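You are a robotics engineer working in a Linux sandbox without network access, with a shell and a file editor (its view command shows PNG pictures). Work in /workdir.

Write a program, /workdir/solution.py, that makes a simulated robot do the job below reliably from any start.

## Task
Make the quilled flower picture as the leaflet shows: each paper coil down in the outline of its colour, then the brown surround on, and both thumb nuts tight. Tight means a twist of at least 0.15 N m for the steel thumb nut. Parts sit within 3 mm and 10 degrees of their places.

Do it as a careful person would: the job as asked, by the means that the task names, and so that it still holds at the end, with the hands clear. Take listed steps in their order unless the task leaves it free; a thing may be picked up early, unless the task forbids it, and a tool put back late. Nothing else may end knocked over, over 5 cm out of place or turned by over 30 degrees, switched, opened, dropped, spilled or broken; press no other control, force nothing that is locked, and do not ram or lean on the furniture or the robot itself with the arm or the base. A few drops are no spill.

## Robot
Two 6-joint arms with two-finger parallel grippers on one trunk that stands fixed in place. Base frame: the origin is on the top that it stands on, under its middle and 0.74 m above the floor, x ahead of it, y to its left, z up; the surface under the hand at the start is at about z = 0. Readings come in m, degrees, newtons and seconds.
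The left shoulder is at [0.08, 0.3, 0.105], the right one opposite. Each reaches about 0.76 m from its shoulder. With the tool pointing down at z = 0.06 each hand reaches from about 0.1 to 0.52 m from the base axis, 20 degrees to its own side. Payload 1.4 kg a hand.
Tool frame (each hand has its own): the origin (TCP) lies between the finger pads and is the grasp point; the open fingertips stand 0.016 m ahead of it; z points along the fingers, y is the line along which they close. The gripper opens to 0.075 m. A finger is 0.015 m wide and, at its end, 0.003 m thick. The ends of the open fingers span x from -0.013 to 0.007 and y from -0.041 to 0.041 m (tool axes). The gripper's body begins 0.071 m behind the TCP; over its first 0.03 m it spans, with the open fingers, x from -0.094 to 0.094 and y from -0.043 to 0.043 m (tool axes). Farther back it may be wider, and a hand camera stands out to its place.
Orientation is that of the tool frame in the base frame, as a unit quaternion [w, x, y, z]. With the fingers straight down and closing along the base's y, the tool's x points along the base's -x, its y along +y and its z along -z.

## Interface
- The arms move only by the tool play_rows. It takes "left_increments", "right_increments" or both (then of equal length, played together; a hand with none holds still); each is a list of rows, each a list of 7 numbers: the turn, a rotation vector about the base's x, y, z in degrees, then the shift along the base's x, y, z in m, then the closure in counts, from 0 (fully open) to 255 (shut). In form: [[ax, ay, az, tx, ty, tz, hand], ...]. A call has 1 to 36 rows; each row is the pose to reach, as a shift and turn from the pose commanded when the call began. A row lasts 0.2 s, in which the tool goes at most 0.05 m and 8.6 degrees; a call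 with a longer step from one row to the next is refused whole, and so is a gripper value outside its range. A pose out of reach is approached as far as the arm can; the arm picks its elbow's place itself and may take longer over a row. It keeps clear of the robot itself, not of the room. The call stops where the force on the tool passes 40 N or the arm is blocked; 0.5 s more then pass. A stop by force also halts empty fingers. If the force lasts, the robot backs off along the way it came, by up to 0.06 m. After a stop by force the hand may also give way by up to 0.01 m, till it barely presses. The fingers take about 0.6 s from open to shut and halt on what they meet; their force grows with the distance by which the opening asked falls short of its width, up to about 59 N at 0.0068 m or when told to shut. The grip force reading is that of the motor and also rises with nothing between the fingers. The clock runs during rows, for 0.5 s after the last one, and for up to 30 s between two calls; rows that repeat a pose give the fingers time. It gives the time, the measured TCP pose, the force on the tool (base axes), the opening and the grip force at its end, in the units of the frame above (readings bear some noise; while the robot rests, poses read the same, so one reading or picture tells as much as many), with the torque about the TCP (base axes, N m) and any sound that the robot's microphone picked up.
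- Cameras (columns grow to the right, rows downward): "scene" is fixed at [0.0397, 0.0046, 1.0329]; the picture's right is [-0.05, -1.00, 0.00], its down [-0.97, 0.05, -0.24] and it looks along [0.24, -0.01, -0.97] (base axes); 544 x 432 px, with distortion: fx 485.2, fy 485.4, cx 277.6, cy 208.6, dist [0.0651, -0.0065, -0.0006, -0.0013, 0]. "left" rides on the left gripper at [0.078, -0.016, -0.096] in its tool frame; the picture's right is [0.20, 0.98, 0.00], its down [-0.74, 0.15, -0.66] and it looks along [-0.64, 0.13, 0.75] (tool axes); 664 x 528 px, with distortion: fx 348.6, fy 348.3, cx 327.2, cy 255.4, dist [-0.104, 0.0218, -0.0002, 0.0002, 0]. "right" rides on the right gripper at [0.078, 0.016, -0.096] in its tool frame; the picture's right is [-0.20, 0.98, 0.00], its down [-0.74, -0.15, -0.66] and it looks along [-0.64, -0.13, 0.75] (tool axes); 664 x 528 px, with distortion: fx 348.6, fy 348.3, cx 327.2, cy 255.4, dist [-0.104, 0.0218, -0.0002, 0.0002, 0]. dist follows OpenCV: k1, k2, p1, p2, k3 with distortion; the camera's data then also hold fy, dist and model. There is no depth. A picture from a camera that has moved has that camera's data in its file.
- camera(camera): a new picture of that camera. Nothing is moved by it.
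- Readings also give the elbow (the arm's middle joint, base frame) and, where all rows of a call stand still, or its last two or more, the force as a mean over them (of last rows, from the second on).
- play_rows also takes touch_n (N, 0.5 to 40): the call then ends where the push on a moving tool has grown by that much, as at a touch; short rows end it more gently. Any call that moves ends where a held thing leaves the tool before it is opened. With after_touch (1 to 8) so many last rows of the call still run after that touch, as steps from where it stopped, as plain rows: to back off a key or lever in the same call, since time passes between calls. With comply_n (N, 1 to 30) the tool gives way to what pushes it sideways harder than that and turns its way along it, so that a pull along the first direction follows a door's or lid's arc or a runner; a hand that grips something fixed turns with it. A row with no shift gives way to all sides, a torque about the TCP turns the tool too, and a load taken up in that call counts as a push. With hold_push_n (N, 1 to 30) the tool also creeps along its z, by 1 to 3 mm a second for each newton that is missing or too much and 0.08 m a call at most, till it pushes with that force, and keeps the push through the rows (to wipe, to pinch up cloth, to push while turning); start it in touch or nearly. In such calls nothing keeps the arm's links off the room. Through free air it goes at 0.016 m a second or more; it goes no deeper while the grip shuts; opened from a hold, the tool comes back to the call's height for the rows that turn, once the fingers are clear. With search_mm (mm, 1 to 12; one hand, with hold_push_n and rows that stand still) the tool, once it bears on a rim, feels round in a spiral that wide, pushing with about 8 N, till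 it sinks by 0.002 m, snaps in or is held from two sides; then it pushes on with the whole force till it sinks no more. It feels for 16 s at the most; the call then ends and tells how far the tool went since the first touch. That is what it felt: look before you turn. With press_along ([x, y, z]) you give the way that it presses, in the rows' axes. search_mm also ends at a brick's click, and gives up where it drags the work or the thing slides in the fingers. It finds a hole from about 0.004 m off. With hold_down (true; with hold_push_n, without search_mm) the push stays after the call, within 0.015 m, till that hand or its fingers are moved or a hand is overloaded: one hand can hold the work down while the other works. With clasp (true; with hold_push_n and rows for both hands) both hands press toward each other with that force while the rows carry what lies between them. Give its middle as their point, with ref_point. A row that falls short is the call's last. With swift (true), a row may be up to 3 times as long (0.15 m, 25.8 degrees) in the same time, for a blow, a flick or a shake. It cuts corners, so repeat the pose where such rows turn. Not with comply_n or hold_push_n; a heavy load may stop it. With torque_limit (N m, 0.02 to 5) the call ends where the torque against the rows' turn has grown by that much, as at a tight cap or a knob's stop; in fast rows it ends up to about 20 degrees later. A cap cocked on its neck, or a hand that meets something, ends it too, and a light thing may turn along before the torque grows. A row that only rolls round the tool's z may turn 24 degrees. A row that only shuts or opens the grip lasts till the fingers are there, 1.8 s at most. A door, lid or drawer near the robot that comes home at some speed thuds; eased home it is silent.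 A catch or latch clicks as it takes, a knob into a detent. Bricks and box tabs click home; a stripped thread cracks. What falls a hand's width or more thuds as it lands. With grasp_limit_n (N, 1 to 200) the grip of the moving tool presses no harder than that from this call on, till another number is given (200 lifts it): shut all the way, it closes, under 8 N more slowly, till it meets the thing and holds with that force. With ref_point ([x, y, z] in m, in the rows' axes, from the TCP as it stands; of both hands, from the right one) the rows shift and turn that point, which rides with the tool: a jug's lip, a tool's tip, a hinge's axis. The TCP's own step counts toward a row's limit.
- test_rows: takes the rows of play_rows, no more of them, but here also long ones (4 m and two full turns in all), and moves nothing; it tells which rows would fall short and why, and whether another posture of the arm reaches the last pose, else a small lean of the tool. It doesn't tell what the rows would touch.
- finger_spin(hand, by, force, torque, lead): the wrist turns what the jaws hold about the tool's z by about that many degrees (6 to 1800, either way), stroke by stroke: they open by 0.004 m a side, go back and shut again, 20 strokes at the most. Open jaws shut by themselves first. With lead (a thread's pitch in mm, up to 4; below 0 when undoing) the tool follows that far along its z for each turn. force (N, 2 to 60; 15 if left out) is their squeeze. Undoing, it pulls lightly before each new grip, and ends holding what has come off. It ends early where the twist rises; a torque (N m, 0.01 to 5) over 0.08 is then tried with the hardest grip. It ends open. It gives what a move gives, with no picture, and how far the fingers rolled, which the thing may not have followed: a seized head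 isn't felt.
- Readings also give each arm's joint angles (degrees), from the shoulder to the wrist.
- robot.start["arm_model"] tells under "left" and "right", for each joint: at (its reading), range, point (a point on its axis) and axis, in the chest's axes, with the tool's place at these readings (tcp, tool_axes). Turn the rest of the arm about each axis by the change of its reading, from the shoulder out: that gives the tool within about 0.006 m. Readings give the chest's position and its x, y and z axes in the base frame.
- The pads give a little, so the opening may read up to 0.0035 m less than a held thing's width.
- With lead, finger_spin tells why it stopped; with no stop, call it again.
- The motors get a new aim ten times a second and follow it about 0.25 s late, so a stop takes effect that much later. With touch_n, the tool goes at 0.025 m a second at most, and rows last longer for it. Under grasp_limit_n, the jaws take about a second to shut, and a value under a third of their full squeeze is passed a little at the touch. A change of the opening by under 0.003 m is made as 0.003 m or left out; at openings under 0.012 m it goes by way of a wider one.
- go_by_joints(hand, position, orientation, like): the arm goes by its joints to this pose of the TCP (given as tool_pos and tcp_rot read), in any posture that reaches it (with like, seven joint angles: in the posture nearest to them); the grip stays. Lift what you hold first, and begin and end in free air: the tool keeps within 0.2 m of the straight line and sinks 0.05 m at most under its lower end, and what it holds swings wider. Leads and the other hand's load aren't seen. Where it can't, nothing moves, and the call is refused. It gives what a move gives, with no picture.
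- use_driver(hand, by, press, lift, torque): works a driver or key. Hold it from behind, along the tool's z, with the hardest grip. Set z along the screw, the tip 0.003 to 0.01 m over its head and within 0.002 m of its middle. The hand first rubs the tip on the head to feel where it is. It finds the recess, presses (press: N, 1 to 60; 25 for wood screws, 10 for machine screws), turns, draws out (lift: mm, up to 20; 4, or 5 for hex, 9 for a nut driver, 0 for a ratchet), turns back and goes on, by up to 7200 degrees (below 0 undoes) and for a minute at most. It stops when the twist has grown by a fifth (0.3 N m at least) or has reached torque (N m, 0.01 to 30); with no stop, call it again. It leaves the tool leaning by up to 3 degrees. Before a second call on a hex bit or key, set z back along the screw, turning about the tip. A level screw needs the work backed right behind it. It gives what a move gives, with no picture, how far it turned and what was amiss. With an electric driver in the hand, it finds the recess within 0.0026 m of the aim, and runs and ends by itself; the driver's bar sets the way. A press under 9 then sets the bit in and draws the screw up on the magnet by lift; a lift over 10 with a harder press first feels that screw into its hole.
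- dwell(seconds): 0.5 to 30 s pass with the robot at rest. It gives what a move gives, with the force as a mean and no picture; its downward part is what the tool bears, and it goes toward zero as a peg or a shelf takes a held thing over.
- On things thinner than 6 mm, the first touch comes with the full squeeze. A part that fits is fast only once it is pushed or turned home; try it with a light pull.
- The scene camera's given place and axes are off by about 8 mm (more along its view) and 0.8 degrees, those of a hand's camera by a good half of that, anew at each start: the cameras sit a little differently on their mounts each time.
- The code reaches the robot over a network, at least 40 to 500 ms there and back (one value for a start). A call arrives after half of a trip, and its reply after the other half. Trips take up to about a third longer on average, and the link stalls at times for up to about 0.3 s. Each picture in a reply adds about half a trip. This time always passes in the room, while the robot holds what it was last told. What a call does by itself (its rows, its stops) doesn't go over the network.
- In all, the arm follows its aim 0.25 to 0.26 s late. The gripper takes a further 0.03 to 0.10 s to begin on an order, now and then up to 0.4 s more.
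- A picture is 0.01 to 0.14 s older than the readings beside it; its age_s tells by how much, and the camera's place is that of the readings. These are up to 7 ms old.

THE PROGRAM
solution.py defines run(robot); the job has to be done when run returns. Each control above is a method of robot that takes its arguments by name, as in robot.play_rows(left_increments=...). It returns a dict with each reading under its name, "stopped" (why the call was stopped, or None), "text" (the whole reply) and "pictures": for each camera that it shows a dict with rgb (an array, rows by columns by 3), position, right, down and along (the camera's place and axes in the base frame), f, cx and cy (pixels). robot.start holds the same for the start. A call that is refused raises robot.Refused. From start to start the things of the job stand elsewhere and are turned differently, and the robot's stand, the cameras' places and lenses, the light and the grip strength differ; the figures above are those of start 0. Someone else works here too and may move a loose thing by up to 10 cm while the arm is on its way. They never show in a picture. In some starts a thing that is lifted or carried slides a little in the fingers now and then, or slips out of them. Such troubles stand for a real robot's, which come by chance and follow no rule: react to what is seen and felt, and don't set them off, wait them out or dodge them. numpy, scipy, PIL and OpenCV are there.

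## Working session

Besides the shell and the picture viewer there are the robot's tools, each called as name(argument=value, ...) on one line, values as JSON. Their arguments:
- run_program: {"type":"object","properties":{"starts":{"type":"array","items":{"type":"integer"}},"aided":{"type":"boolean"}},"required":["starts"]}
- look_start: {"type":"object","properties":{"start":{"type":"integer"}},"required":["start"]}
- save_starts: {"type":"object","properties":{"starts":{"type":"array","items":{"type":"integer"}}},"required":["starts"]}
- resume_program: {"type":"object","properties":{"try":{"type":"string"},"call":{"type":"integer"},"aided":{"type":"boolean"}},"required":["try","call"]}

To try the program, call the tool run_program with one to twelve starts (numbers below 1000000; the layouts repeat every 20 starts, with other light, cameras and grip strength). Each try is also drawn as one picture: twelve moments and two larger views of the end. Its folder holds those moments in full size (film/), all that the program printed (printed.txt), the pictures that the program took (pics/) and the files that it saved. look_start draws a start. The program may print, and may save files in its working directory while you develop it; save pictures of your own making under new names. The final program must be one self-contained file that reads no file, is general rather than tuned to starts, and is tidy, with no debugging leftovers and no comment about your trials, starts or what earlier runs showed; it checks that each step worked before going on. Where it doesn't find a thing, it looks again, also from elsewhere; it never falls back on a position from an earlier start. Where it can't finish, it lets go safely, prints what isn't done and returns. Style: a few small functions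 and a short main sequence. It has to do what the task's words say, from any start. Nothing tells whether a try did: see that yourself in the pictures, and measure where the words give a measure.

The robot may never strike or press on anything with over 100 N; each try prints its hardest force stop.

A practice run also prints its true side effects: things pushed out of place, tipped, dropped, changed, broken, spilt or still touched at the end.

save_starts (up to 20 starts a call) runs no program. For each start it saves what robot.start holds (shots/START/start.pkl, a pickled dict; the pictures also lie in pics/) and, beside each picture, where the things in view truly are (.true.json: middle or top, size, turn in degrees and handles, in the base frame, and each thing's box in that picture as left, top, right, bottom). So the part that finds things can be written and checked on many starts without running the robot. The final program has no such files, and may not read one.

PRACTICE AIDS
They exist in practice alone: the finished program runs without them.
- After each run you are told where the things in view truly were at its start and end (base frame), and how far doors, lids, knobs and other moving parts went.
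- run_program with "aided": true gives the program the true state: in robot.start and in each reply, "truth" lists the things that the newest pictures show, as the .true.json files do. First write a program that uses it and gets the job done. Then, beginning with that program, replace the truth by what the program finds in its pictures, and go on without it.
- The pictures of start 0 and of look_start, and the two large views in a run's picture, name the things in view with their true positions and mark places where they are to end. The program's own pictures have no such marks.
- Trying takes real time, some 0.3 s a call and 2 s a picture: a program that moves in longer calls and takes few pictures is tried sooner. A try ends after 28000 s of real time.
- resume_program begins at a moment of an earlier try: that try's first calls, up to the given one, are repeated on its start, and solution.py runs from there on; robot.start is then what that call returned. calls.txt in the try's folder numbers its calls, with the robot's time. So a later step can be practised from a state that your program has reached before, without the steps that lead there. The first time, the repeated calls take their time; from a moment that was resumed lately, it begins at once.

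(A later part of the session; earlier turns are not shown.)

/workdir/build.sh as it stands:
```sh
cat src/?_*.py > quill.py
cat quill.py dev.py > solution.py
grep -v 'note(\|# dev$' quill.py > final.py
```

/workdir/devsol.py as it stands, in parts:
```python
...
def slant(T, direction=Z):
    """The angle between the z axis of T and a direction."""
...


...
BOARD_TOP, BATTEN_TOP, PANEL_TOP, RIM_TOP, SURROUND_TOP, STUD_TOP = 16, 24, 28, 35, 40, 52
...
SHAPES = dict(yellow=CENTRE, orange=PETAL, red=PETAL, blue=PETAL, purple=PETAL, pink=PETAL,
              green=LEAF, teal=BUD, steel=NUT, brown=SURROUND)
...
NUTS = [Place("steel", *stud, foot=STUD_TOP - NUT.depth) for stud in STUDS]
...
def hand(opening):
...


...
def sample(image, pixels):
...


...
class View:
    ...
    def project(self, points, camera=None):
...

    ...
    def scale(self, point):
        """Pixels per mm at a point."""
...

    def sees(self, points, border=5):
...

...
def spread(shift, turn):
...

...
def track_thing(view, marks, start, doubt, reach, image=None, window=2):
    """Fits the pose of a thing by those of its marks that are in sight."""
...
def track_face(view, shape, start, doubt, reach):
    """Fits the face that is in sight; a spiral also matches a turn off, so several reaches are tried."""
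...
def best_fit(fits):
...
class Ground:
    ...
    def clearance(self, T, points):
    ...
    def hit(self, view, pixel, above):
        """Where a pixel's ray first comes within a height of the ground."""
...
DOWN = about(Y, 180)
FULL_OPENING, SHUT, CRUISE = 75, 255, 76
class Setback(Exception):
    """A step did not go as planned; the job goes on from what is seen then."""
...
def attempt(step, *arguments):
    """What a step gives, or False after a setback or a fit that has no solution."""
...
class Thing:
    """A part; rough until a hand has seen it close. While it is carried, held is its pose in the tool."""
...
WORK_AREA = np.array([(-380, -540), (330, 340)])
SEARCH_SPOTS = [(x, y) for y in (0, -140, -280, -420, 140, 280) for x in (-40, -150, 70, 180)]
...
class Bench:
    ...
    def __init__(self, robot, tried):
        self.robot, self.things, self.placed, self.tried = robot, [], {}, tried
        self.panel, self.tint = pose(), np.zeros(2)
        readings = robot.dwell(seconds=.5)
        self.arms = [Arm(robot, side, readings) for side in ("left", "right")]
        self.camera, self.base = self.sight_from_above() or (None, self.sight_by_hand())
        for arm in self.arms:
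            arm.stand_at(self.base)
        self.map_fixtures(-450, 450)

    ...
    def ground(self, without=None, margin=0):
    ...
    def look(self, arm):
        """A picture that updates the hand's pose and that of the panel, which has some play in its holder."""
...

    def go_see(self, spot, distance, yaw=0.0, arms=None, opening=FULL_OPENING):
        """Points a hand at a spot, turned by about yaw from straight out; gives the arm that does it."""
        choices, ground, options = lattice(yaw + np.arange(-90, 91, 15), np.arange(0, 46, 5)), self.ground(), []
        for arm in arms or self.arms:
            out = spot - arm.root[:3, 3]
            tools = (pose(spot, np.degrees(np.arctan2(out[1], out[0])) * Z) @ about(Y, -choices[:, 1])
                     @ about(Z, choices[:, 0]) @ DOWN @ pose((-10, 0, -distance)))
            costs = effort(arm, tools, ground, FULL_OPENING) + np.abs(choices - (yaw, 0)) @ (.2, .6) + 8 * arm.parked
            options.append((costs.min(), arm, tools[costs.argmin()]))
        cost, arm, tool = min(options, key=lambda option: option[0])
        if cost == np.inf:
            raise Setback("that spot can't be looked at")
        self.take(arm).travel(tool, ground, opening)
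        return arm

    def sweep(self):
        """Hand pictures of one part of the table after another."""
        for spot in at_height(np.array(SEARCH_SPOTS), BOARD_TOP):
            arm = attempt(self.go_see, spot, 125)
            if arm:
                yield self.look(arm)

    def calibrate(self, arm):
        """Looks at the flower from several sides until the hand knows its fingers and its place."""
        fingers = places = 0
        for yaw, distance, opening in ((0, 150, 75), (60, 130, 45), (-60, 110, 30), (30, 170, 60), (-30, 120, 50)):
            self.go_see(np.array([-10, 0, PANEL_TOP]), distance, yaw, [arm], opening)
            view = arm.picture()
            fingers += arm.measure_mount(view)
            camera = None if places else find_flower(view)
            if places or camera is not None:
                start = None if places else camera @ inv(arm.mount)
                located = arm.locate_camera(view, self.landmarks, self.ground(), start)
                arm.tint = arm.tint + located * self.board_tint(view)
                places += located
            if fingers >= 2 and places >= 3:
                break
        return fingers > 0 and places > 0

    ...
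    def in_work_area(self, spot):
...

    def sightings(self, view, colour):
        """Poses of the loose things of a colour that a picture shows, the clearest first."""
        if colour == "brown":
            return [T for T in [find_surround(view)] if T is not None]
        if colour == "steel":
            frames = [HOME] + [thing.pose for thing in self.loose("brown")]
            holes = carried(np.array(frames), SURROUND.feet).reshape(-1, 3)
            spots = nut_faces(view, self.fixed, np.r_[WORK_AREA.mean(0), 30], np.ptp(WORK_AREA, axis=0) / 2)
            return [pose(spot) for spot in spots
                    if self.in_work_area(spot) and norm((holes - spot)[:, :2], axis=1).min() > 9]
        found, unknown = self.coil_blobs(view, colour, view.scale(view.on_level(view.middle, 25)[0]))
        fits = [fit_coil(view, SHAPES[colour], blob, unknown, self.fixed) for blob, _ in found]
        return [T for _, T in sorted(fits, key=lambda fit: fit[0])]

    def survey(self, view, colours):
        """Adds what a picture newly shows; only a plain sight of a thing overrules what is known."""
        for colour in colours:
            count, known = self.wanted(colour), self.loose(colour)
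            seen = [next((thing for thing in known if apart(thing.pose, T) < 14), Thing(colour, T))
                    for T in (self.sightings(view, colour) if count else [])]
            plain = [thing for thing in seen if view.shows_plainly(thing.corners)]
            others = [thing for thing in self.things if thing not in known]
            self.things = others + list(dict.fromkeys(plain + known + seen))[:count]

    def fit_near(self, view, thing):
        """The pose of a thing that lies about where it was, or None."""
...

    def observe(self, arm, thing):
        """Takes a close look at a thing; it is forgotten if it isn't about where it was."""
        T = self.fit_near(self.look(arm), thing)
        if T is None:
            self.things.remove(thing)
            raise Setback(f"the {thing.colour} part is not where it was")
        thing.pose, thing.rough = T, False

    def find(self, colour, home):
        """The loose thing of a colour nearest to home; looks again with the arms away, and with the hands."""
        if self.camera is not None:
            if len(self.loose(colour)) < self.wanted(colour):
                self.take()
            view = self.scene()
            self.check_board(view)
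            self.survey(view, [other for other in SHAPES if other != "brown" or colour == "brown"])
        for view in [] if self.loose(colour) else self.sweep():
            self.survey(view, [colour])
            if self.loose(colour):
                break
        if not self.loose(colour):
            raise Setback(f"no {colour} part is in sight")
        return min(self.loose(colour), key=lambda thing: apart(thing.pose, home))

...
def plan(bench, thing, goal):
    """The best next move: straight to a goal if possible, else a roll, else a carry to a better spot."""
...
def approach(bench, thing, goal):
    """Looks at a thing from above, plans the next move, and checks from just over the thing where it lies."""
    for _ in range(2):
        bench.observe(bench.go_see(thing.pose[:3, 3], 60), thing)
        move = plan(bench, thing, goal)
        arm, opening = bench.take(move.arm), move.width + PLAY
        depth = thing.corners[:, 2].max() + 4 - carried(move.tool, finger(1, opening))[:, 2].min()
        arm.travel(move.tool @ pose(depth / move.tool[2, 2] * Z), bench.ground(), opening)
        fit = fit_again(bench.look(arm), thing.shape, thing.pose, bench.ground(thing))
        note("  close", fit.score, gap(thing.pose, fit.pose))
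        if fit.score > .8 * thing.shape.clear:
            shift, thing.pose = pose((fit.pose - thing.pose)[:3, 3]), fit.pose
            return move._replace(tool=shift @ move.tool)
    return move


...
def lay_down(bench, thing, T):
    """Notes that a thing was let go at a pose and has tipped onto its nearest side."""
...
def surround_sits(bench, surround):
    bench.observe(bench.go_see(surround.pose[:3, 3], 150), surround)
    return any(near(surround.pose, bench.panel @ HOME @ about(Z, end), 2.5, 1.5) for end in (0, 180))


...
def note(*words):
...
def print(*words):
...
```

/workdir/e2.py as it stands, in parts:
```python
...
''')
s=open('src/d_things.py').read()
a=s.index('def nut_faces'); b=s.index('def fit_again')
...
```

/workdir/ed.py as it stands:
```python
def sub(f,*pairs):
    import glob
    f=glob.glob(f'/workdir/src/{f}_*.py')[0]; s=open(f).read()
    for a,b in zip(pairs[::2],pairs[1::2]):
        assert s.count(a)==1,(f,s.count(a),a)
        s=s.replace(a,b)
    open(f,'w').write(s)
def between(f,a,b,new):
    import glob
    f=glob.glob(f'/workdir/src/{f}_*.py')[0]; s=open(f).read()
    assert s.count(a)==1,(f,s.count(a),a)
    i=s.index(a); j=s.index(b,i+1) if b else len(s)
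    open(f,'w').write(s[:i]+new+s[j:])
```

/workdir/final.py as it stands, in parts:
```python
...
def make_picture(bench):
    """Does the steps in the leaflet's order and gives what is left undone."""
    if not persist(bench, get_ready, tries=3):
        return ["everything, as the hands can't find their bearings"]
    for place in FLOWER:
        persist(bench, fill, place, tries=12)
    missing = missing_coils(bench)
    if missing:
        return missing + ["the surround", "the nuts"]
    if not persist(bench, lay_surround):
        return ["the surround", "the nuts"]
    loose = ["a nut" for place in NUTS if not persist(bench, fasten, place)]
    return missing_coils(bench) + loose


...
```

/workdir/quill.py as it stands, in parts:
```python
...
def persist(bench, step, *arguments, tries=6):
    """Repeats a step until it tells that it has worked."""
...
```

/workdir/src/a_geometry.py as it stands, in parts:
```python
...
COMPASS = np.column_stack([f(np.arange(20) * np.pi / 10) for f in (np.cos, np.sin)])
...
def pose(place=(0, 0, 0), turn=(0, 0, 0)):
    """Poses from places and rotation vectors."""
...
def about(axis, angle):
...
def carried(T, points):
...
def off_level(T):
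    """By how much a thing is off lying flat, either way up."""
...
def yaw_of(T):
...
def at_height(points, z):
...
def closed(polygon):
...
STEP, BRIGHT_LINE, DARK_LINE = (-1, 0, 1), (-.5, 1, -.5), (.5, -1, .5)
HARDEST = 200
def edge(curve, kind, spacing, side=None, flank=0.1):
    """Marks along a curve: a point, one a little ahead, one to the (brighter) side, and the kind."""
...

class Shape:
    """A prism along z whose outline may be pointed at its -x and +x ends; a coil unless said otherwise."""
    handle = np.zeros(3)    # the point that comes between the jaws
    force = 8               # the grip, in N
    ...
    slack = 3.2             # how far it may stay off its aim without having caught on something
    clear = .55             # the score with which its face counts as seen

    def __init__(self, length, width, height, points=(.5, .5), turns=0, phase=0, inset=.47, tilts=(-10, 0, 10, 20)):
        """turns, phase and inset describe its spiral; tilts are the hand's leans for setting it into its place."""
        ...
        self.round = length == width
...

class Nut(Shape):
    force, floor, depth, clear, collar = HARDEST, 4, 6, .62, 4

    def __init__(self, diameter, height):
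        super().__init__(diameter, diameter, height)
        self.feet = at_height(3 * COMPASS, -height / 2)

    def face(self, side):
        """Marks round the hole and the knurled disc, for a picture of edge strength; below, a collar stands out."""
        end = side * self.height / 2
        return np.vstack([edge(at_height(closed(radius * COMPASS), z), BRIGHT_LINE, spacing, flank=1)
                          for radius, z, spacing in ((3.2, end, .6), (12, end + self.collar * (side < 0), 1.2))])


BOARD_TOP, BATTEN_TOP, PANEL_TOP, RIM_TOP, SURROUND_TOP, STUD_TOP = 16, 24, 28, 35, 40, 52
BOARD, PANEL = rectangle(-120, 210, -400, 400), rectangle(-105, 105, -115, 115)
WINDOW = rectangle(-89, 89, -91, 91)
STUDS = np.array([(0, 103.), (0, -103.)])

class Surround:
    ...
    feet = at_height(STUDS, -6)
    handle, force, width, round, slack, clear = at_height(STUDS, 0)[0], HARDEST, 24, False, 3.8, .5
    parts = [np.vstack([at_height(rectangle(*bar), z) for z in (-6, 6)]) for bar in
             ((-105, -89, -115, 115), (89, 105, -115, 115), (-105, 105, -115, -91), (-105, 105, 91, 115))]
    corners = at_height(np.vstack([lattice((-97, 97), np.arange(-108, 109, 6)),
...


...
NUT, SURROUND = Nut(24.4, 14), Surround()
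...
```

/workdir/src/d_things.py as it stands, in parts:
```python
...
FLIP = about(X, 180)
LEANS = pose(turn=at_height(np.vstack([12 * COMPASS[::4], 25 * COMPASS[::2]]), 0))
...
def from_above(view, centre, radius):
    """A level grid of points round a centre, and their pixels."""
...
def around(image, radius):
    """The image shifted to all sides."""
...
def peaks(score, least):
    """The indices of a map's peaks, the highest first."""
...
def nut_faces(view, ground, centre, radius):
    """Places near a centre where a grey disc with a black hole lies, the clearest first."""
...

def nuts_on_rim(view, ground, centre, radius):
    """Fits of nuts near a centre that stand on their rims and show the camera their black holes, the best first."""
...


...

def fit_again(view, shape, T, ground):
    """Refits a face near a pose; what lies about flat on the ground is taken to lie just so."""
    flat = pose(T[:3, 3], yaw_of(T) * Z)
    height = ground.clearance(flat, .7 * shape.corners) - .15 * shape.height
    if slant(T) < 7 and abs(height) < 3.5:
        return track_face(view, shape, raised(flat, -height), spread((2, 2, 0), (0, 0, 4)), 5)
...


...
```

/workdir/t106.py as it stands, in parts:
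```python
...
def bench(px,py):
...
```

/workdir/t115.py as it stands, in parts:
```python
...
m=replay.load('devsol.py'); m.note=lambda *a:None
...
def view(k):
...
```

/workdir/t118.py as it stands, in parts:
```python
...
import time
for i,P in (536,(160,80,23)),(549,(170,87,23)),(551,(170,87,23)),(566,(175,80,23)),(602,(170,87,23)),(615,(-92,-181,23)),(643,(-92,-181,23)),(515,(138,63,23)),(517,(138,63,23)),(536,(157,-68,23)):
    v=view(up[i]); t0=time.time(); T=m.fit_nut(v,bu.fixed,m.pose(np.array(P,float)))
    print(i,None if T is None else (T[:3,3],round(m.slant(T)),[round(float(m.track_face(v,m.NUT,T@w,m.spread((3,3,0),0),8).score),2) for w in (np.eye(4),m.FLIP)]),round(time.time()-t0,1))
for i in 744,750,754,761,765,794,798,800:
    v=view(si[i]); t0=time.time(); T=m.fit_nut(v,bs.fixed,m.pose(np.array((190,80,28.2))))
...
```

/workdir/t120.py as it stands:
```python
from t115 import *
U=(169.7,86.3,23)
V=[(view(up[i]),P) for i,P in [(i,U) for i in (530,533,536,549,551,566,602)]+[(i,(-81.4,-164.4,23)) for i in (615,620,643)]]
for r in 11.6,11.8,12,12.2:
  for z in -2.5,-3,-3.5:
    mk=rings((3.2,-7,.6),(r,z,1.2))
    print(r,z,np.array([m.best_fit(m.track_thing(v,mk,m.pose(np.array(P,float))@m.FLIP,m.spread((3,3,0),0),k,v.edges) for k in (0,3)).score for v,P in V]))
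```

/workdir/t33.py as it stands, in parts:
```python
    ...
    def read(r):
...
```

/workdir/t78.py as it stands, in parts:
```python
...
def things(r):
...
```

```bash
cd /workdir && sed -i 's/for r in 11.6,11.8,12,12.2:/for r in 12.3,12.5:/; s/for z in -2.5,-3,-3.5:/for z in -2.2,-2.6,-3:/' t120.py && python t120.py && cat > e3.py <<'E'
from ed import *
s=open('src/a_geometry.py').read()
a=s.index('class Nut(Shape)'); b=s.index('BOARD_TOP, BATTEN_TOP')
s=s[:a]+'''class Nut(Shape):
    """A knurled disc with a narrower collar under it."""
    force, floor, depth, clear = HARDEST, 4, 6, .62
    sides = (0, 0), (0, 28), (60, 28), (-60, 28)

    def __init__(self, diameter, height):
        super().__init__(diameter, diameter, height)
        self.feet = at_height(3 * COMPASS, -height / 2)

    def disc_edge(self, side):
        return bright_ring(12, self.height / 2, 1.2) if side > 0 else bright_ring(12.3, -2.6, 1.2)

    def face(self, side):
        """Marks round the hole and round the disc, for a picture of edge strength."""
        return np.vstack([bright_ring(3.2, side * self.height / 2, .6), self.disc_edge(side)])


'''+s[b:]
open('src/a_geometry.py','w').write(s)
sub('a','''class Shape:
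''','''def bright_ring(radius, z, spacing):
    return edge(at_height(closed(radius * COMPASS), z), BRIGHT_LINE, spacing, flank=1)


class Shape:
''','''    clear = .55             # the score with which its face counts as seen
''','''    clear = .55             # the score with which its face counts as seen
    sides = [(0, 0)]        # the hand's turns and leans for looking at it
''','''HARDEST, 24, False, 3.8, .5
''','''HARDEST, 24, False, 3.8, .5
    sides = Shape.sides
''')
s=open('src/d_things.py').read()
a=s.index('def nuts_on_rim'); b=s.index('def fit_again')
s=s[:a]+'''def track_nut(view, starts, doubt, reach):
    """The best fit of a loose nut's face; one without a black hole in its middle scores less."""
    def judged(fit):
        z = np.sign((inv(fit.pose) @ view.pose)[2, 3]) * NUT.height / 2
        hole, face = sample(view.grey, view.project(carried(fit.pose, at_height([1.8 * COMPASS, 4.8 * COMPASS], z))))
        contrast = np.percentile(face, 25) - np.percentile(hole, 75)
        return fit._replace(score=fit.score + np.clip(contrast - .35, -.6, 0) / 2)

    return best_fit(judged(track_face(view, NUT, start, doubt, reach)) for start in starts)


def wall_shows(view, T):
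    """Whether the far edge of a nut's knurled wall is in the picture where this pose puts it."""
    eye = (inv(T) @ view.pose)[:3, 3]
    marks = NUT.disc_edge(-eye[2])
    marks = marks[marks[:, 0, :2] @ eye[:2] > 0]
    return track_thing(view, marks, T, spread(.2, 0), 0, view.edges).score > .45


def nuts_on_rim(view, ground, centre, radius):
    """Poses of nuts near a centre that stand on their rims and show the camera their holes, the clearest first."""
    points, pixels = from_above(view, centre, radius)
    grey, fits = sample(view.grey, pixels), []
    plain = view.sees(points) & (around(sample(view.vividness, pixels), 3).mean(0) < .6)
    for peak in peaks((np.sort(around(grey, 3.4), 0)[1] - cv2.blur(grey, (2, 2))) * plain, .2)[:8]:
        hole = ground.hit(view, pixels[peak], NUT.width / 2)
        hole[2] = ground.height(hole) + NUT.width / 2
        x, y, _ = view.pose[:3, 3] - hole
        faces = pose(hole, np.outer(np.degrees(np.arctan2(y, x)) + np.arange(-60, 61, 15), Z)) @ about(Y, 90)
        starts = faces @ pose(-NUT.height / 2 * Z)
        fits.append(track_nut(view, [*starts, *starts @ FLIP], spread((2, 2, 0), (0, 0, 6)), 3))
    fits.sort(key=lambda fit: -fit.score)
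    return [fit.pose for fit in fits if fit.score > NUT.clear and wall_shows(view, fit.pose)]


def lying_nut(view, ground, was):
    """The fit of a nut that lies either way up or leans about where it was, or None."""
    spots = sorted(nut_faces(view, ground, was[:3, 3] + 7 * Z, 25), key=lambda spot: norm(spot - was[:3, 3]))
    for start in pose(spots + [was[:3, 3]]):
        ways = np.array([start, start @ FLIP])
        fit = track_nut(view, ways, spread((3, 3, 0), 0), 8)
        if fit.score < .8:
            leaning = track_nut(view, (ways[:, None] @ LEANS).reshape(-1, 4, 4), spread(3, (10, 10, 0)), 8)
            fit = best_fit([fit, leaning]) if off_level(leaning.pose) > 8 or fit.score < NUT.clear else fit
        if fit.score > NUT.clear and ground.clearance(fit.pose, .5 * NUT.corners) > -3:
            return fit
    return None


def fit_nut(view, ground, was):
    """The pose of a nut near where it was, or None; seen at a slant, one on its rim looks much like a lying one."""
    fit = lying_nut(view, ground, was)
    sure = fit and fit.score > .8 and max(off_level(was), off_level(fit.pose)) < 8
    standing = [] if sure else nuts_on_rim(view, ground, was[:3, 3], 40)
    return standing[0] if standing else fit and fit.pose


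'''+s[b:]
open('src/d_things.py','w').write(s)
sub('d','''    flat = pose(T[:3, 3], yaw_of(T) * Z)
    height = ground.clearance(flat, .7 * shape.corners) - .15 * shape.height
''','''    flat = pose(T[:3, 3], yaw_of(T) * Z)
    height = ground.clearance(flat, .7 * shape.corners) - .15 * shape.height
''')
sub('e','''    def go_see(self, spot, distance, yaw=0.0, arms=None, opening=FULL_OPENING):
        """Points a hand at a spot, turned by about yaw from straight out; gives the arm that does it."""
''','''    def go_see(self, spot, distance, yaw=0.0, tilt=0.0, arms=None, opening=FULL_OPENING):
        """Points a hand at a spot, turned by about yaw from straight out; gives the arm that does it."""
''','''@ DOWN @ pose((-10, 0, -distance)))''','''@ DOWN @ about(Y, -tilt) @ pose((-10, 0, -distance)))''',
'''distance, yaw, [arm], opening)''','''distance, yaw, arms=[arm], opening=opening)''',
'''    def observe(self, arm, thing):
        """Takes a close look at a thing; it is forgotten if it isn't about where it was."""
        T = self.fit_near(self.look(arm), thing)
        if T is None:
            self.things.remove(thing)
            raise Setback(f"the {thing.colour} part is not where it was")
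        thing.pose, thing.rough = T, False
''','''    def observe(self, thing, distance):
        """Takes a close look at a thing; it is forgotten if it isn't about where it was."""
        for side in thing.shape.sides:
            T = self.fit_near(self.look(self.go_see(thing.pose[:3, 3], distance, *side)), thing)
            note("  seen", side, None if T is None else T[:3, 3], None if T is None else T[:3, 2])
            if T is not None:
                thing.pose, thing.rough = T, False
                return
        self.things.remove(thing)
        raise Setback(f"the {thing.colour} part is not where it was")
''','''            spots = nut_faces(view, self.fixed, np.r_[WORK_AREA.mean(0), 30], np.ptp(WORK_AREA, axis=0) / 2)
            return [pose(spot) for spot in spots
                    if self.in_work_area(spot) and norm((holes - spot)[:, :2], axis=1).min() > 9]
''','''            region = view, self.fixed, np.r_[WORK_AREA.mean(0), 30], np.ptp(WORK_AREA, axis=0) / 2
            poses = [pose(spot) for spot in nut_faces(*region)] + (nuts_on_rim(*region) if lost else [])
            return [T for T in poses
                    if self.in_work_area(T[:3, 3]) and norm(holes[:, :2] - T[:2, 3], axis=1).min() > 9]
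''','''    def sightings(self, view, colour):
''','''    def sightings(self, view, colour, lost):
''','''    def survey(self, view, colours):
''','''    def survey(self, view, colours, lost=False):
''','''self.sightings(view, colour) if count''','''self.sightings(view, colour, lost) if count''','''            self.survey(view, [colour])
''','''            self.survey(view, [colour], lost=True)
''')
sub('g','''bench.observe(bench.go_see(thing.pose[:3, 3], 60), thing)''','''bench.observe(thing, 60)''','''bench.observe(bench.go_see(surround.pose[:3, 3], 150), surround)''','''bench.observe(surround, 150)''')
E
python e3.py && sh build.sh && cp solution.py devsol.py && cp final_v2.py solution.py && grep -n "def at_height" -A4 src/a_geometry.py && cat > t117.py <<'E'
from t115 import *
import time
ax=lambda T:round(np.degrees(np.arctan2(T[1,2],T[0,2])))
for data,b in (si,bs),(up,bu):
  g=b.fixed
  for i in list(data)[:34 if data is si else 12]:
    v=view(data[i]); t0=time.time()
    Ts=m.nuts_on_rim(v,g,np.r_[m.WORK_AREA.mean(0),30],np.ptp(m.WORK_AREA,axis=0)/2)
    if Ts: print(i,' | '.join(f"sc{v.scale(T[:3,3]):.1f} {T[:3,3].round()} {ax(T)}" for T in Ts[:3]),round(time.time()-t0,1))
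E
sed -i 's/for i,P in (536,(160,80,23))/for i,P in (530,(170,87,23)),(533,(170,87,23)),(536,(160,80,23))/; s/for i in 744,750,754,761,765,794,798,800/for i in 744,750,754,761,765,779,794,798,800,812/; s/(615,(-92,-181,23)),(643,(-92,-181,23))/(615,(-92,-181,23)),(643,(-85,-171,23))/' t118.py; (python t118.py > o1.txt 2>&1 &) ; python t117.py; cat o1.txt
```

```text
12.3 -2.2 [0.79 0.77 0.98 0.99 0.95 0.97 0.84 0.96 0.99 0.97]
12.3 -2.6 [0.82 0.78 0.98 1.   0.98 0.99 0.88 0.96 0.99 0.98]
12.3 -3 [0.75 0.72 0.98 1.   0.96 0.99 0.96 0.95 0.99 0.98]
12.5 -2.2 [0.83 0.8  0.98 1.   1.   0.99 0.88 0.96 0.99 1.  ]
12.5 -2.6 [0.83 0.81 0.98 1.   1.   0.99 0.94 0.94 0.99 1.  ]
12.5 -3 [0.81 0.81 0.98 1.   1.   1.   0.98 0.93 0.99 0.99]
104:def at_height(points, z):
105-    return np.column_stack([points, np.full(len(points), float(z))])
106-
107-
108-def closed(polygon):
Traceback (most recent call last):
  File "/workdir/t118.py", line 4, in <module>
    v=view(up[i]); t0=time.time(); T=m.fit_nut(v,bu.fixed,m.pose(np.array(P,float)))
                                     ~~~~~~~~~^^^^^^^^^^^^^^^^^^^^^^^^^^^^^^^^^^^^^^
  File "/workdir/devsol.py", line 970, in fit_nut
    fit = lying_nut(view, ground, was)
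  File "/workdir/devsol.py", line 959, in lying_nut
    fit = track_nut(view, ways, spread((3, 3, 0), 0), 8)
  File "/workdir/devsol.py", line 927, in track_nut
    return best_fit(judged(track_face(view, NUT, start, doubt, reach)) for start in starts)
  File "/workdir/devsol.py", line 478, in best_fit
    return max(fits, key=lambda fit: fit.score)
  File "/workdir/devsol.py", line 927, in <genexpr>
    return best_fit(judged(track_face(view, NUT, start, doubt, reach)) for start in starts)
                    ~~~~~~^^^^^^^^^^^^^^^^^^^^^^^^^^^^^^^^^^^^^^^^^^^^
  File "/workdir/devsol.py", line 923, in judged
    hole, face = sample(view.grey, view.project(carried(fit.pose, at_height([1.8 * COMPASS, 4.8 * COMPASS], z))))
                                                                  ~~~~~~~~~^^^^^^^^^^^^^^^^^^^^^^^^^^^^^^^^^^^
  File "/workdir/devsol.py", line 105, in at_height
    return np.column_stack([points, np.full(len(points), float(z))])
           ~~~~~~~~~~~~~~~^^^^^^^^^^^^^^^^^^^^^^^^^^^^^^^^^^^^^^^^^^
ValueError: all the input arrays must have same number of dimensions, but the array at index 0 has 3 dimension(s) and the array at index 1 has 2 dimension(s)
Traceback (most recent call last):
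  File "/workdir/t117.py", line 8, in <module>
    Ts=m.nuts_on_rim(v,g,np.r_[m.WORK_AREA.mean(0),30],np.ptp(m.WORK_AREA,axis=0)/2)
  File "/workdir/devsol.py", line 949, in nuts_on_rim
    fits.append(track_nut(view, [*starts, *starts @ FLIP], spread((2, 2, 0), (0, 0, 6)), 3))
                ~~~~~~~~~^^^^^^^^^^^^^^^^^^^^^^^^^^^^^^^^^^^^^^^^^^^^^^^^^^^^^^^^^^^^^^^^^^
  File "/workdir/devsol.py", line 927, in track_nut
    return best_fit(judged(track_face(view, NUT, start, doubt, reach)) for start in starts)
  File "/workdir/devsol.py", line 478, in best_fit
    return max(fits, key=lambda fit: fit.score)
  File "/workdir/devsol.py", line 927, in <genexpr>
    return best_fit(judged(track_face(view, NUT, start, doubt, reach)) for start in starts)
                    ~~~~~~^^^^^^^^^^^^^^^^^^^^^^^^^^^^^^^^^^^^^^^^^^^^
  File "/workdir/devsol.py", line 923, in judged
    hole, face = sample(view.grey, view.project(carried(fit.pose, at_height([1.8 * COMPASS, 4.8 * COMPASS], z))))
                                                                  ~~~~~~~~~^^^^^^^^^^^^^^^^^^^^^^^^^^^^^^^^^^^
  File "/workdir/devsol.py", line 105, in at_height
    return np.column_stack([points, np.full(len(points), float(z))])
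           ~~~~~~~~~~~~~~~^^^^^^^^^^^^^^^^^^^^^^^^^^^^^^^^^^^^^^^^^^
    return _nx.concatenate(arrays, 1)
           ~~~~~~~~~~~~~~~^^^^^^^^^^^
ValueError: all the input arrays must have same number of dimensions, but the array at index 0 has 3 dimension(s) and the array at index 1 has 2 dimension(s)
```

```bash
cd /workdir && cat > e4.py <<'E'
from ed import *
sub('d','''        hole, face = sample(view.grey, view.project(carried(fit.pose, at_height([1.8 * COMPASS, 4.8 * COMPASS], z))))
''','''        hole, face = (sample(view.grey, view.project(carried(fit.pose, at_height(r * COMPASS, z)))) for r in (1.8, 4.8))
''')
sub('a','bright_ring(12.3, -2.6, 1.2)','bright_ring(12.4, -2.8, 1.2)')
E
python e4.py && sh build.sh && cp solution.py devsol.py && cp final_v2.py solution.py; (python t118.py > o1.txt 2>&1 &) ; python t117.py; cat o1.txt
```

```text
744 sc1.0 [203.  74.  28.] 76 2.5
754 sc1.0 [203.  74.  28.] 76 2.5
812 sc1.0 [203.  73.  28.] 76 2.3
530 (array([170.04,  86.45,  22.3 ]), 180, [0.78, 0.6]) 1.1
533 (array([170.  ,  85.91,  22.36]), 180, [0.75, 0.63]) 1.1
536 (array([169.5 ,  86.27,  22.56]), 180, [0.98, 0.78]) 0.1
549 (array([169.58,  86.28,  22.62]), 180, [1.0, 0.42]) 0.1
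551 (array([169.76,  86.26,  22.58]), 180, [0.99, 0.68]) 0.1
566 (array([169.66,  86.26,  22.5 ]), 180, [0.99, 0.41]) 0.1
602 (array([170.15,  86.37,  22.27]), 180, [0.93, 0.55]) 0.1
615 (array([ -81.46, -164.3 ,   22.96]), 180, [0.95, 0.43]) 0.1
643 (array([ -80.89, -164.84,   24.01]), 179, [1.0, 0.51]) 0.6
515 (array([138.58,  63.1 ,  22.58]), 0, [0.91, 0.38]) 0.1
517 (array([138.54,  62.92,  22.79]), 0, [0.98, 0.52]) 0.1
536 (array([157.79, -68.49,  22.56]), 0, [0.87, 0.56]) 0.1
744 (array([202.98,  73.69,  28.2 ]), array([ 0.24,  0.97, -0.  ])) 0.8
750 None 1.4
754 (array([202.71,  73.57,  28.2 ]), array([ 0.24,  0.97, -0.  ])) 0.8
761 None 1.4
765 None 1.1
779 (array([189.02,  79.22,  24.58]), array([-0.41, -0.03, -0.91])) 0.8
794 None 1.1
798 None 0.5
800 None 1.4
812 (array([202.89,  73.47,  28.2 ]), array([ 0.25,  0.97, -0.  ])) 0.8
```

```bash
cd /workdir && cat > e5.py <<'E'
from ed import *
sub('e','''    def sweep(self):
        """Hand pictures of one part of the table after another."""
        for spot in at_height(np.array(SEARCH_SPOTS), BOARD_TOP):
            arm = attempt(self.go_see, spot, 125)
''','''    def sweep(self, sides=Shape.sides):
        """Hand pictures of one part of the table after another; each sweep takes the next of the sides."""
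        side = sides[next(self.sweeps) % len(sides)]
        for spot in at_height(np.array(SEARCH_SPOTS), BOARD_TOP):
            arm = attempt(self.go_see, spot, 125, *side)
''','''else self.sweep():''','''else self.sweep(SHAPES[colour].sides):''',
'''        self.panel, self.tint = pose(), np.zeros(2)
''','''        self.panel, self.tint, self.sweeps = pose(), np.zeros(2), 0
''','''        side = sides[next(self.sweeps) % len(sides)]
''','''        side, self.sweeps = sides[self.sweeps % len(sides)], self.sweeps + 1
''')
E
python e5.py && sh build.sh && cp solution.py devsol.py && cp final_v2.py solution.py; cat > t121.py <<'E'
from t115 import *
import time
def chain(b,T):
    th=m.Thing('steel',T,False); b.things=[th]; s=f"{T[:3,3].round()} {m.slant(T):.0f}"
    for _ in range(5):
        try: mv=m.plan(b,th,m.NUTS[0].pose)
        except m.Setback as e: return s+' FAIL'
        s+=f" >{mv.arm.side[0]} c{mv.cost:.0f} tilt{180-m.slant(mv.tool):.0f}"
        if mv.final: return s+' final'
        rel=mv.release; tool=rel@m.inv(th.pose)@mv.tool
        s+=f" rel{m.slant(rel):.0f} clr{b.ground(th).clearance(tool,m.hand(mv.width+12)):.1f}"
        m.lay_down(b,th,rel); th.rough=False; s+=f" {th.pose[:3,3].round()} {m.slant(th.pose):.0f}"
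    return s
for b in bu,bs:
  for a in b.arms: a.load=None
  print('base',b.base[:3,3])
  for P in (170,86,23),(-81,-164,23),(140,-60,23),(-150,20,7),(130,0,23):
    print(chain(b,m.pose(np.array(P,float))@m.FLIP))
  for P,y in ((203,73.5,28.2),76),((150,0,28.2),0),((150,0,28.2),180),((150,-50,28.2),-90),((-140,40,12.2),45):
    print(chain(b,m.pose(np.array(P,float),y*m.Z)@m.about(m.Y,90)))
E
time python t121.py
```

```text
base [-335.83 -131.08    0.  ]
[170.  86.  23.] 180 >l c48 tilt40 rel108 clr8.7 [ -35. -150.   28.] 90 >l c48 tilt40 rel18 clr3.8 [ -80. -150.   23.] 0 >l c8 tilt0 final
[ -81. -164.   23.] 180 >l c48 tilt40 rel108 clr8.7 [ -35. -150.   28.] 90 >l c48 tilt40 rel18 clr3.8 [ -80. -150.   23.] 0 >l c8 tilt0 final
[140. -60.  23.] 180 >l c48 tilt40 rel108 clr8.7 [ -35. -150.   28.] 90 >l c48 tilt40 rel18 clr3.8 [ -80. -150.   23.] 0 >l c8 tilt0 final
[-150.   20.    7.] 180 >l c48 tilt40 rel108 clr0.8 [-80. -90.  40.] 90 >l c48 tilt40 rel18 clr3.8 [ -80. -150.   23.] 0 >l c8 tilt0 final
[130.   0.  23.] 180 >l c52 tilt0 rel180 clr3.5 [ -80. -150.   23.] 180 >l c48 tilt40 rel108 clr8.7 [ -35. -150.   28.] 90 >l c48 tilt40 rel18 clr3.8 [ -80. -150.   23.] 0 >l c8 tilt0 final
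[203.  74.  28.] 90 >l c55 tilt20 rel90 clr3.5 [ -80. -150.   28.] 90 >l c48 tilt40 rel18 clr3.8 [ -80. -150.   23.] 0 >l c8 tilt0 final
[150.   0.  28.] 90 >l c51 tilt0 rel90 clr3.5 [ -80. -150.   28.] 90 >l c48 tilt40 rel18 clr3.8 [ -80. -150.   23.] 0 >l c8 tilt0 final
[150.   0.  28.] 90 >l c51 tilt0 rel90 clr3.5 [ -80. -150.   28.] 90 >l c48 tilt40 rel18 clr3.8 [ -80. -150.   23.] 0 >l c8 tilt0 final
[150. -50.  28.] 90 >r c53 tilt40 rel18 clr3.8 [ -80. -150.   23.] 0 >l c8 tilt0 final
[-140.   40.   12.] 90 >l c53 tilt10 rel90 clr3.5 [ -80. -150.   28.] 90 >l c48 tilt40 rel18 clr3.8 [ -80. -150.   23.] 0 >l c8 tilt0 final
base [-319.11 -155.1    -0.  ]
[170.  86.  23.] 180 >l c49 tilt40 rel108 clr3.9 [ -65. -150.   28.] 90 >l c48 tilt40 rel18 clr3.8 [ -65. -150.   23.] 0 >l c8 tilt0 final
[ -81. -164.   23.] 180 >l c49 tilt40 rel108 clr3.9 [ -65. -150.   28.] 90 >l c48 tilt40 rel18 clr3.8 [ -65. -150.   23.] 0 >l c8 tilt0 final
[140. -60.  23.] 180 >l c49 tilt40 rel108 clr8.7 [-80. -90.  40.] 90 >l c48 tilt40 rel18 clr3.8 [ -65. -150.   23.] 0 >l c8 tilt0 final
[-150.   20.    7.] 180 >l c49 tilt40 rel108 clr3.9 [ -65. -150.   28.] 90 >l c48 tilt40 rel18 clr3.8 [ -65. -150.   23.] 0 >l c8 tilt0 final
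[130.   0.  23.] 180 >l c53 tilt10 rel180 clr3.5 [ -65. -150.   23.] 180 >l c49 tilt40 rel108 clr3.9 [ -65. -150.   28.] 90 >l c48 tilt40 rel18 clr3.8 [ -65. -150.   23.] 0 >l c8 tilt0 final
[203.  74.  28.] 90 >l c55 tilt20 rel90 clr3.5 [ -65. -150.   28.] 90 >l c48 tilt40 rel18 clr3.8 [ -65. -150.   23.] 0 >l c8 tilt0 final
[150.   0.  28.] 90 >l c53 tilt10 rel90 clr3.5 [ -65. -150.   28.] 90 >l c48 tilt40 rel18 clr3.8 [ -65. -150.   23.] 0 >l c8 tilt0 final
[150.   0.  28.] 90 >l c53 tilt10 rel90 clr3.5 [ -65. -150.   28.] 90 >l c48 tilt40 rel18 clr3.8 [ -65. -150.   23.] 0 >l c8 tilt0 final
[150. -50.  28.] 90 >r c53 tilt40 rel18 clr3.8 [ -65. -150.   23.] 0 >l c8 tilt0 final
[-140.   40.   12.] 90 >l c55 tilt0 rel90 clr7.5 [ -65. -150.   28.] 90 >l c48 tilt40 rel18 clr3.8 [ -65. -150.   23.] 0 >l c8 tilt0 final
real	0m19.926s
user	0m19.133s
sys	0m0.587s
```

```bash
cd /workdir && awk -F'[][]' '$2>=722 && $2<=765' runs/036_start1001/notes.txt | cut -c1-110; cat > exp6.py <<'E'


def resume(bench):
    bench.sweeps = 0
    place = next(p for p in NUTS if p not in bench.placed)
    print("filled", persist(bench, fill, place, tries=5))
    print([(t.colour, t.pose[:3, 3].round(), round(slant(t.pose))) for t in bench.things])
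    _bi.print("\n".join(n[:120] for n in _NOTES if "seen" in n or "close" in n or "steel " in n and "inspect" not in n)[:3000])
E
python mk2.py exp6.py 037_start333:533 036_start1001:747
```

```text
[724]   turned 47.42 2 [ -0.2  -3.2  -0.2 157.5] [3.5, 0.7, 0.8] -0.13
[730]   close 0.87 [-0.6 -0.2  0.6  0.   0.  -2.6]
[730] steel left final [199.7  52.9  23. ] 0 tilt 20
[735]   gripped [ 0.4 -0.   0.8] [0.3 0.3 0.4]
[736]   pinned 0.94 [ 0.2  0.1 -4.6]
[737] Setback: the left arm stopped: stopped in row 6 (left hand): the held thing left the tool; the commanded
[737] Setback: grasping anew
[738] Setback: the part isn't properly between the fingers
[742] inspect steel False None None
[744] inspect steel False None None
[747] inspect steel False None None
[750] Setback: the steel part is not where it was
[752] inspect steel False None None
[754] inspect steel False None None
[757] inspect steel False None None
```

resume_program(try="runs/037_start333", call=533)

```text
start 333: the program ran to its end; ended at 1205 s after 85 calls; force stops 0; side effects: none; picture: runs/038_start333/film.png
truly, at the start (base frame, m): centre coil middle [0.181, 0.129, 0.009], turned -129.0 degrees; petal coil middle [0.168, -0.168, 0.009], turned 156.0 degrees; petal coil middle [0.47, -0.282, 0.011], turned 170.0 degrees; petal coil middle [0.201, -0.041, 0.009], turned 114.0 degrees; petal coil middle [0.4, -0.161, 0.025], turned -42.0 degrees; petal coil middle [0.395, -0.261, 0.025], turned 51.0 degrees; leaf coil middle [0.478, -0.002, 0.025], turned -109.0 degrees; bud coil middle [0.172, -0.221, 0.009], turned 154.0 degrees; leaf coil middle [0.495, -0.191, 0.025], turned 128.0 degrees; bud coil middle [0.422, -0.082, 0.025], turned -124.0 degrees; picture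 surround middle [0.335, 0.4, 0.03], turned -90.0 degrees; steel thumb nut middle [0.473, 0.198, 0.023], turned -100.0 degrees; steel thumb nut middle [0.492, 0.067, 0.023], turned 101.0 degrees; quilling board middle [0.38, 0.135, 0.013], turned -90.0 degrees; picture panel middle [0.335, 0.135, 0.034], turned -90.0 degrees; quilling leaflet middle [0.669, 0.115, 0.133], turned -92.0 degrees
truly, at the end (base frame, m): centre coil middle [0.355, 0.135, 0.037], turned -112.0 degrees; petal coil middle [0.397, 0.135, 0.037], turned 0.0 degrees; petal coil middle [0.368, 0.096, 0.037], turned -72.0 degrees; petal coil middle [0.322, 0.11, 0.037], turned -144.0 degrees; petal coil middle [0.322, 0.159, 0.037], turned 144.0 degrees; petal coil middle [0.368, 0.175, 0.037], turned 72.0 degrees; leaf coil middle [0.274, 0.104, 0.037], turned 110.0 degrees; bud coil middle [0.311, 0.202, 0.037], turned -33.0 degrees; leaf coil middle [0.274, 0.166, 0.037], turned -110.0 degrees; bud coil middle [0.311, 0.069, 0.037], turned -99.0 degrees; picture surround middle [0.336, 0.135, 0.034], turned -90.0 degrees; steel thumb nut middle [0.335, 0.238, 0.053], turned 19.0 degrees; steel thumb nut middle [0.492, 0.067, 0.023], turned 101.0 degrees; picture panel middle [0.335, 0.135, 0.034], turned -90.0 degrees; quilling board middle [0.38, 0.135, 0.013], turned -90.0 degrees; quilling leaflet middle [0.669, 0.115, 0.133], turned -92.0 degrees
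[17] Setback: the steel part is not where it was
[85] filled True
[85] [('brown', array([ 0.,  0., 34.]), 0), ('steel', array([158., -67.,  23.]), 0)]
[10]   seen (0, 0) None None
[12]   seen (0, 28) None None
[14]   seen (60, 28) None None
[17]   seen (-60, 28) None None
[17] Setback: the steel part is not where it was
[30]   seen (0, 0) [169.3  86.3  23. ] [ 0. -0. -1.]
[32]   close 0.68 [-1.1  1.7  0.5  1.7 -0.2  0. ]
[32] steel left relay [168.2  88.   23.5] 178 tilt 40
[47]   seen (0, 0) None None
[49]   seen (0, 28) [  17.  -252.5   28.2] [-0.5 -0.9  0. ]
[51]   close 0.95 [-2.  -1.6  1.1 -0.2 -0.1  3.1]
[51] steel right relay [  15.  -254.1   29.3] 90 tilt 40
[64]   seen (0, 0) [ -78.1 -166.7   22.6] [0. 0. 1.]
[68]   close 0.92 [-0.   0.   0.4  0.   0.   4.7]
[68] steel left final [ -78.1 -166.6   23. ] 0 tilt 0
[85] cpu 15 robot time 1204.4
```

resume_program(try="runs/036_start1001", call=747)

```text
start 1001: the program ran to its end; ended at 1531 s after 81 calls; force stops 0; side effects: none; picture: runs/039_start1001/film.png
truly, at the start (base frame, m): centre coil middle [0.189, -0.074, 0.009], turned 66.0 degrees; petal coil middle [0.193, -0.155, 0.011], turned 33.0 degrees; petal coil middle [0.41, -0.258, 0.025], turned -59.0 degrees; petal coil middle [0.28, -0.024, 0.025], turned 173.0 degrees; petal coil middle [0.51, -0.203, 0.025], turned -115.0 degrees; petal coil middle [0.451, -0.283, 0.011], turned -26.0 degrees; leaf coil middle [0.436, -0.05, 0.025], turned 0.0 degrees; bud coil middle [0.204, -0.229, 0.009], turned 89.0 degrees; leaf coil middle [0.356, -0.103, 0.025], turned 81.0 degrees; bud coil middle [0.539, -0.042, 0.025], turned 13.0 degrees; picture surround middle [0.335, 0.4, 0.03], turned -90.0 degrees; steel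 thumb nut middle [0.481, 0.284, 0.023], turned -69.0 degrees; steel thumb nut middle [0.534, 0.188, 0.023], turned -180.0 degrees; quilling board middle [0.38, 0.135, 0.013], turned -90.0 degrees; picture panel middle [0.335, 0.135, 0.034], turned -90.0 degrees; quilling leaflet middle [0.664, 0.051, 0.133], turned -91.0 degrees
truly, at the end (base frame, m): centre coil middle [0.355, 0.135, 0.037], turned 101.0 degrees; petal coil middle [0.396, 0.134, 0.037], turned 0.0 degrees; petal coil middle [0.367, 0.095, 0.037], turned -72.0 degrees; petal coil middle [0.322, 0.111, 0.037], turned -145.0 degrees; petal coil middle [0.322, 0.16, 0.037], turned 143.0 degrees; petal coil middle [0.368, 0.174, 0.037], turned 71.0 degrees; bud coil middle [0.312, 0.202, 0.037], turned -3.0 degrees; bud coil middle [0.31, 0.069, 0.037], turned -59.0 degrees; picture surround middle [0.335, 0.136, 0.034], turned -91.0 degrees; steel thumb nut middle [0.336, 0.238, 0.047], turned 160.0 degrees; steel thumb nut middle [0.334, 0.032, 0.053], turned 57.0 degrees; picture panel middle [0.335, 0.135, 0.034], turned -91.0 degrees; quilling board middle [0.38, 0.135, 0.013], turned -90.0 degrees; quilling leaflet middle [0.664, 0.051, 0.133], turned -91.0 degrees
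[81] filled True
[81] [('brown', array([ 0.,  1., 34.]), 0)]
[10]   seen (0, 0) None None
[12]   seen (0, 28) None None
[14]   seen (60, 28) None None
[17]   seen (-60, 28) [203.   72.8  28.2] [0.3 1.  0. ]
[19]   close 0.3 [ 0.4  0.   0.7  1.2 -0.2  2.5]
[21]   seen (0, 0) None None
[23]   seen (0, 28) None None
[25]   seen (60, 28) None None
[28]   seen (-60, 28) [203.   72.6  28.2] [0.3 1.  0. ]
[30]   close 0.46 [-2.6  1.3  0.6  1.7 -0.5  2.3]
[30] steel left relay [203.   72.6  28.2] 90 tilt 20
[44]   seen (0, 0) None None
[46]   seen (0, 28) [  -3.8 -210.8   28.2] [ 0.3  1.  -0. ]
[51]   close 0.85 [-0.2  1.8  0.8  0.   0.  -2.8]
[51] steel left relay [  -4. -209.   29.] 90 tilt 40
[64]   seen (0, 0) [ -67.3 -166.6   22.5] [0. 0. 1.]
[66]   close 0.98 [-0.2  0.3  0.5  0.   0.   0.4]
[66] steel left final [ -67.5 -166.3   23. ] 0 tilt 0
[81] cpu 20 robot time 1531.2
```

```bash
cd /workdir && python show.py runs/038_start333 30,32,47,49,51,64 3 .6
```

```text
(no output)
```

View /workdir/v/a.png

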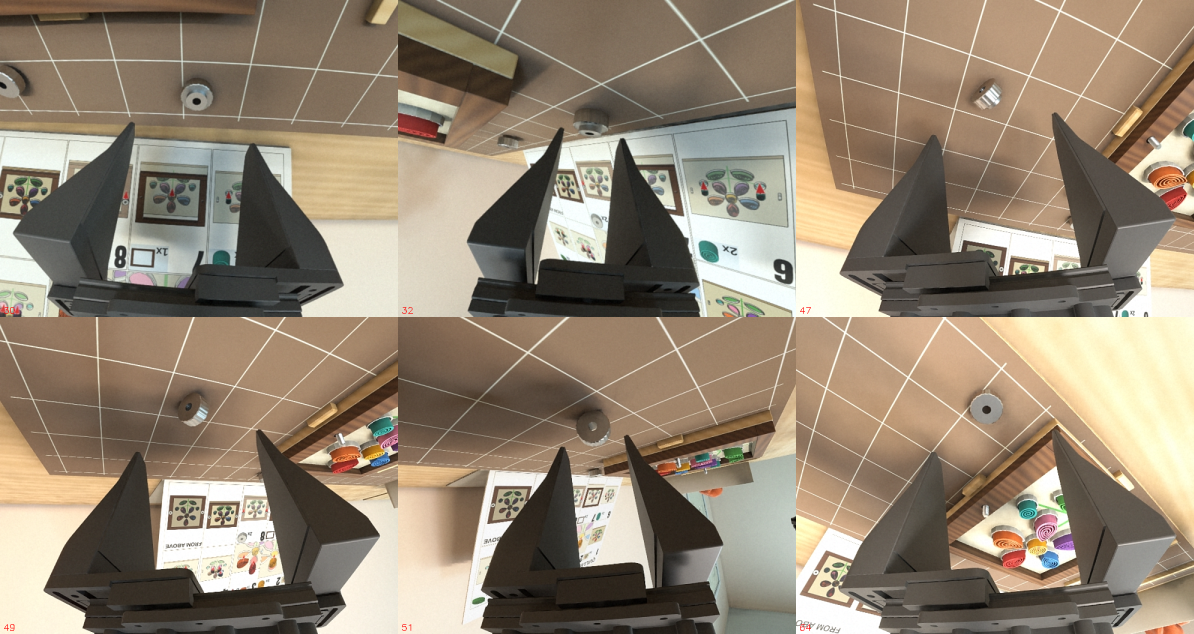

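```bash
cd /workdir && python - <<'E'
from ed import *
sub('g','''if not persist(bench, fasten, place)]''','''if not persist(bench, fasten, place, tries=9)]''')
E
sh build.sh && python names.py final.py && cp final.py solution.py && cp final.py final_v3.py && rm -rf src_v12 && cp -r src src_v12 && python -c "
import solution as m; print('ok', len(open('solution.py').read().splitlines()))" && grep -n "note\b\|open(\|pickle\|truth\|# dev" solution.py | head; diff <(cat final_v2.py) solution.py | grep -c '^[<>]'
```

```text
unused set()
unused methods []
long lines []
ok 1953
158
```

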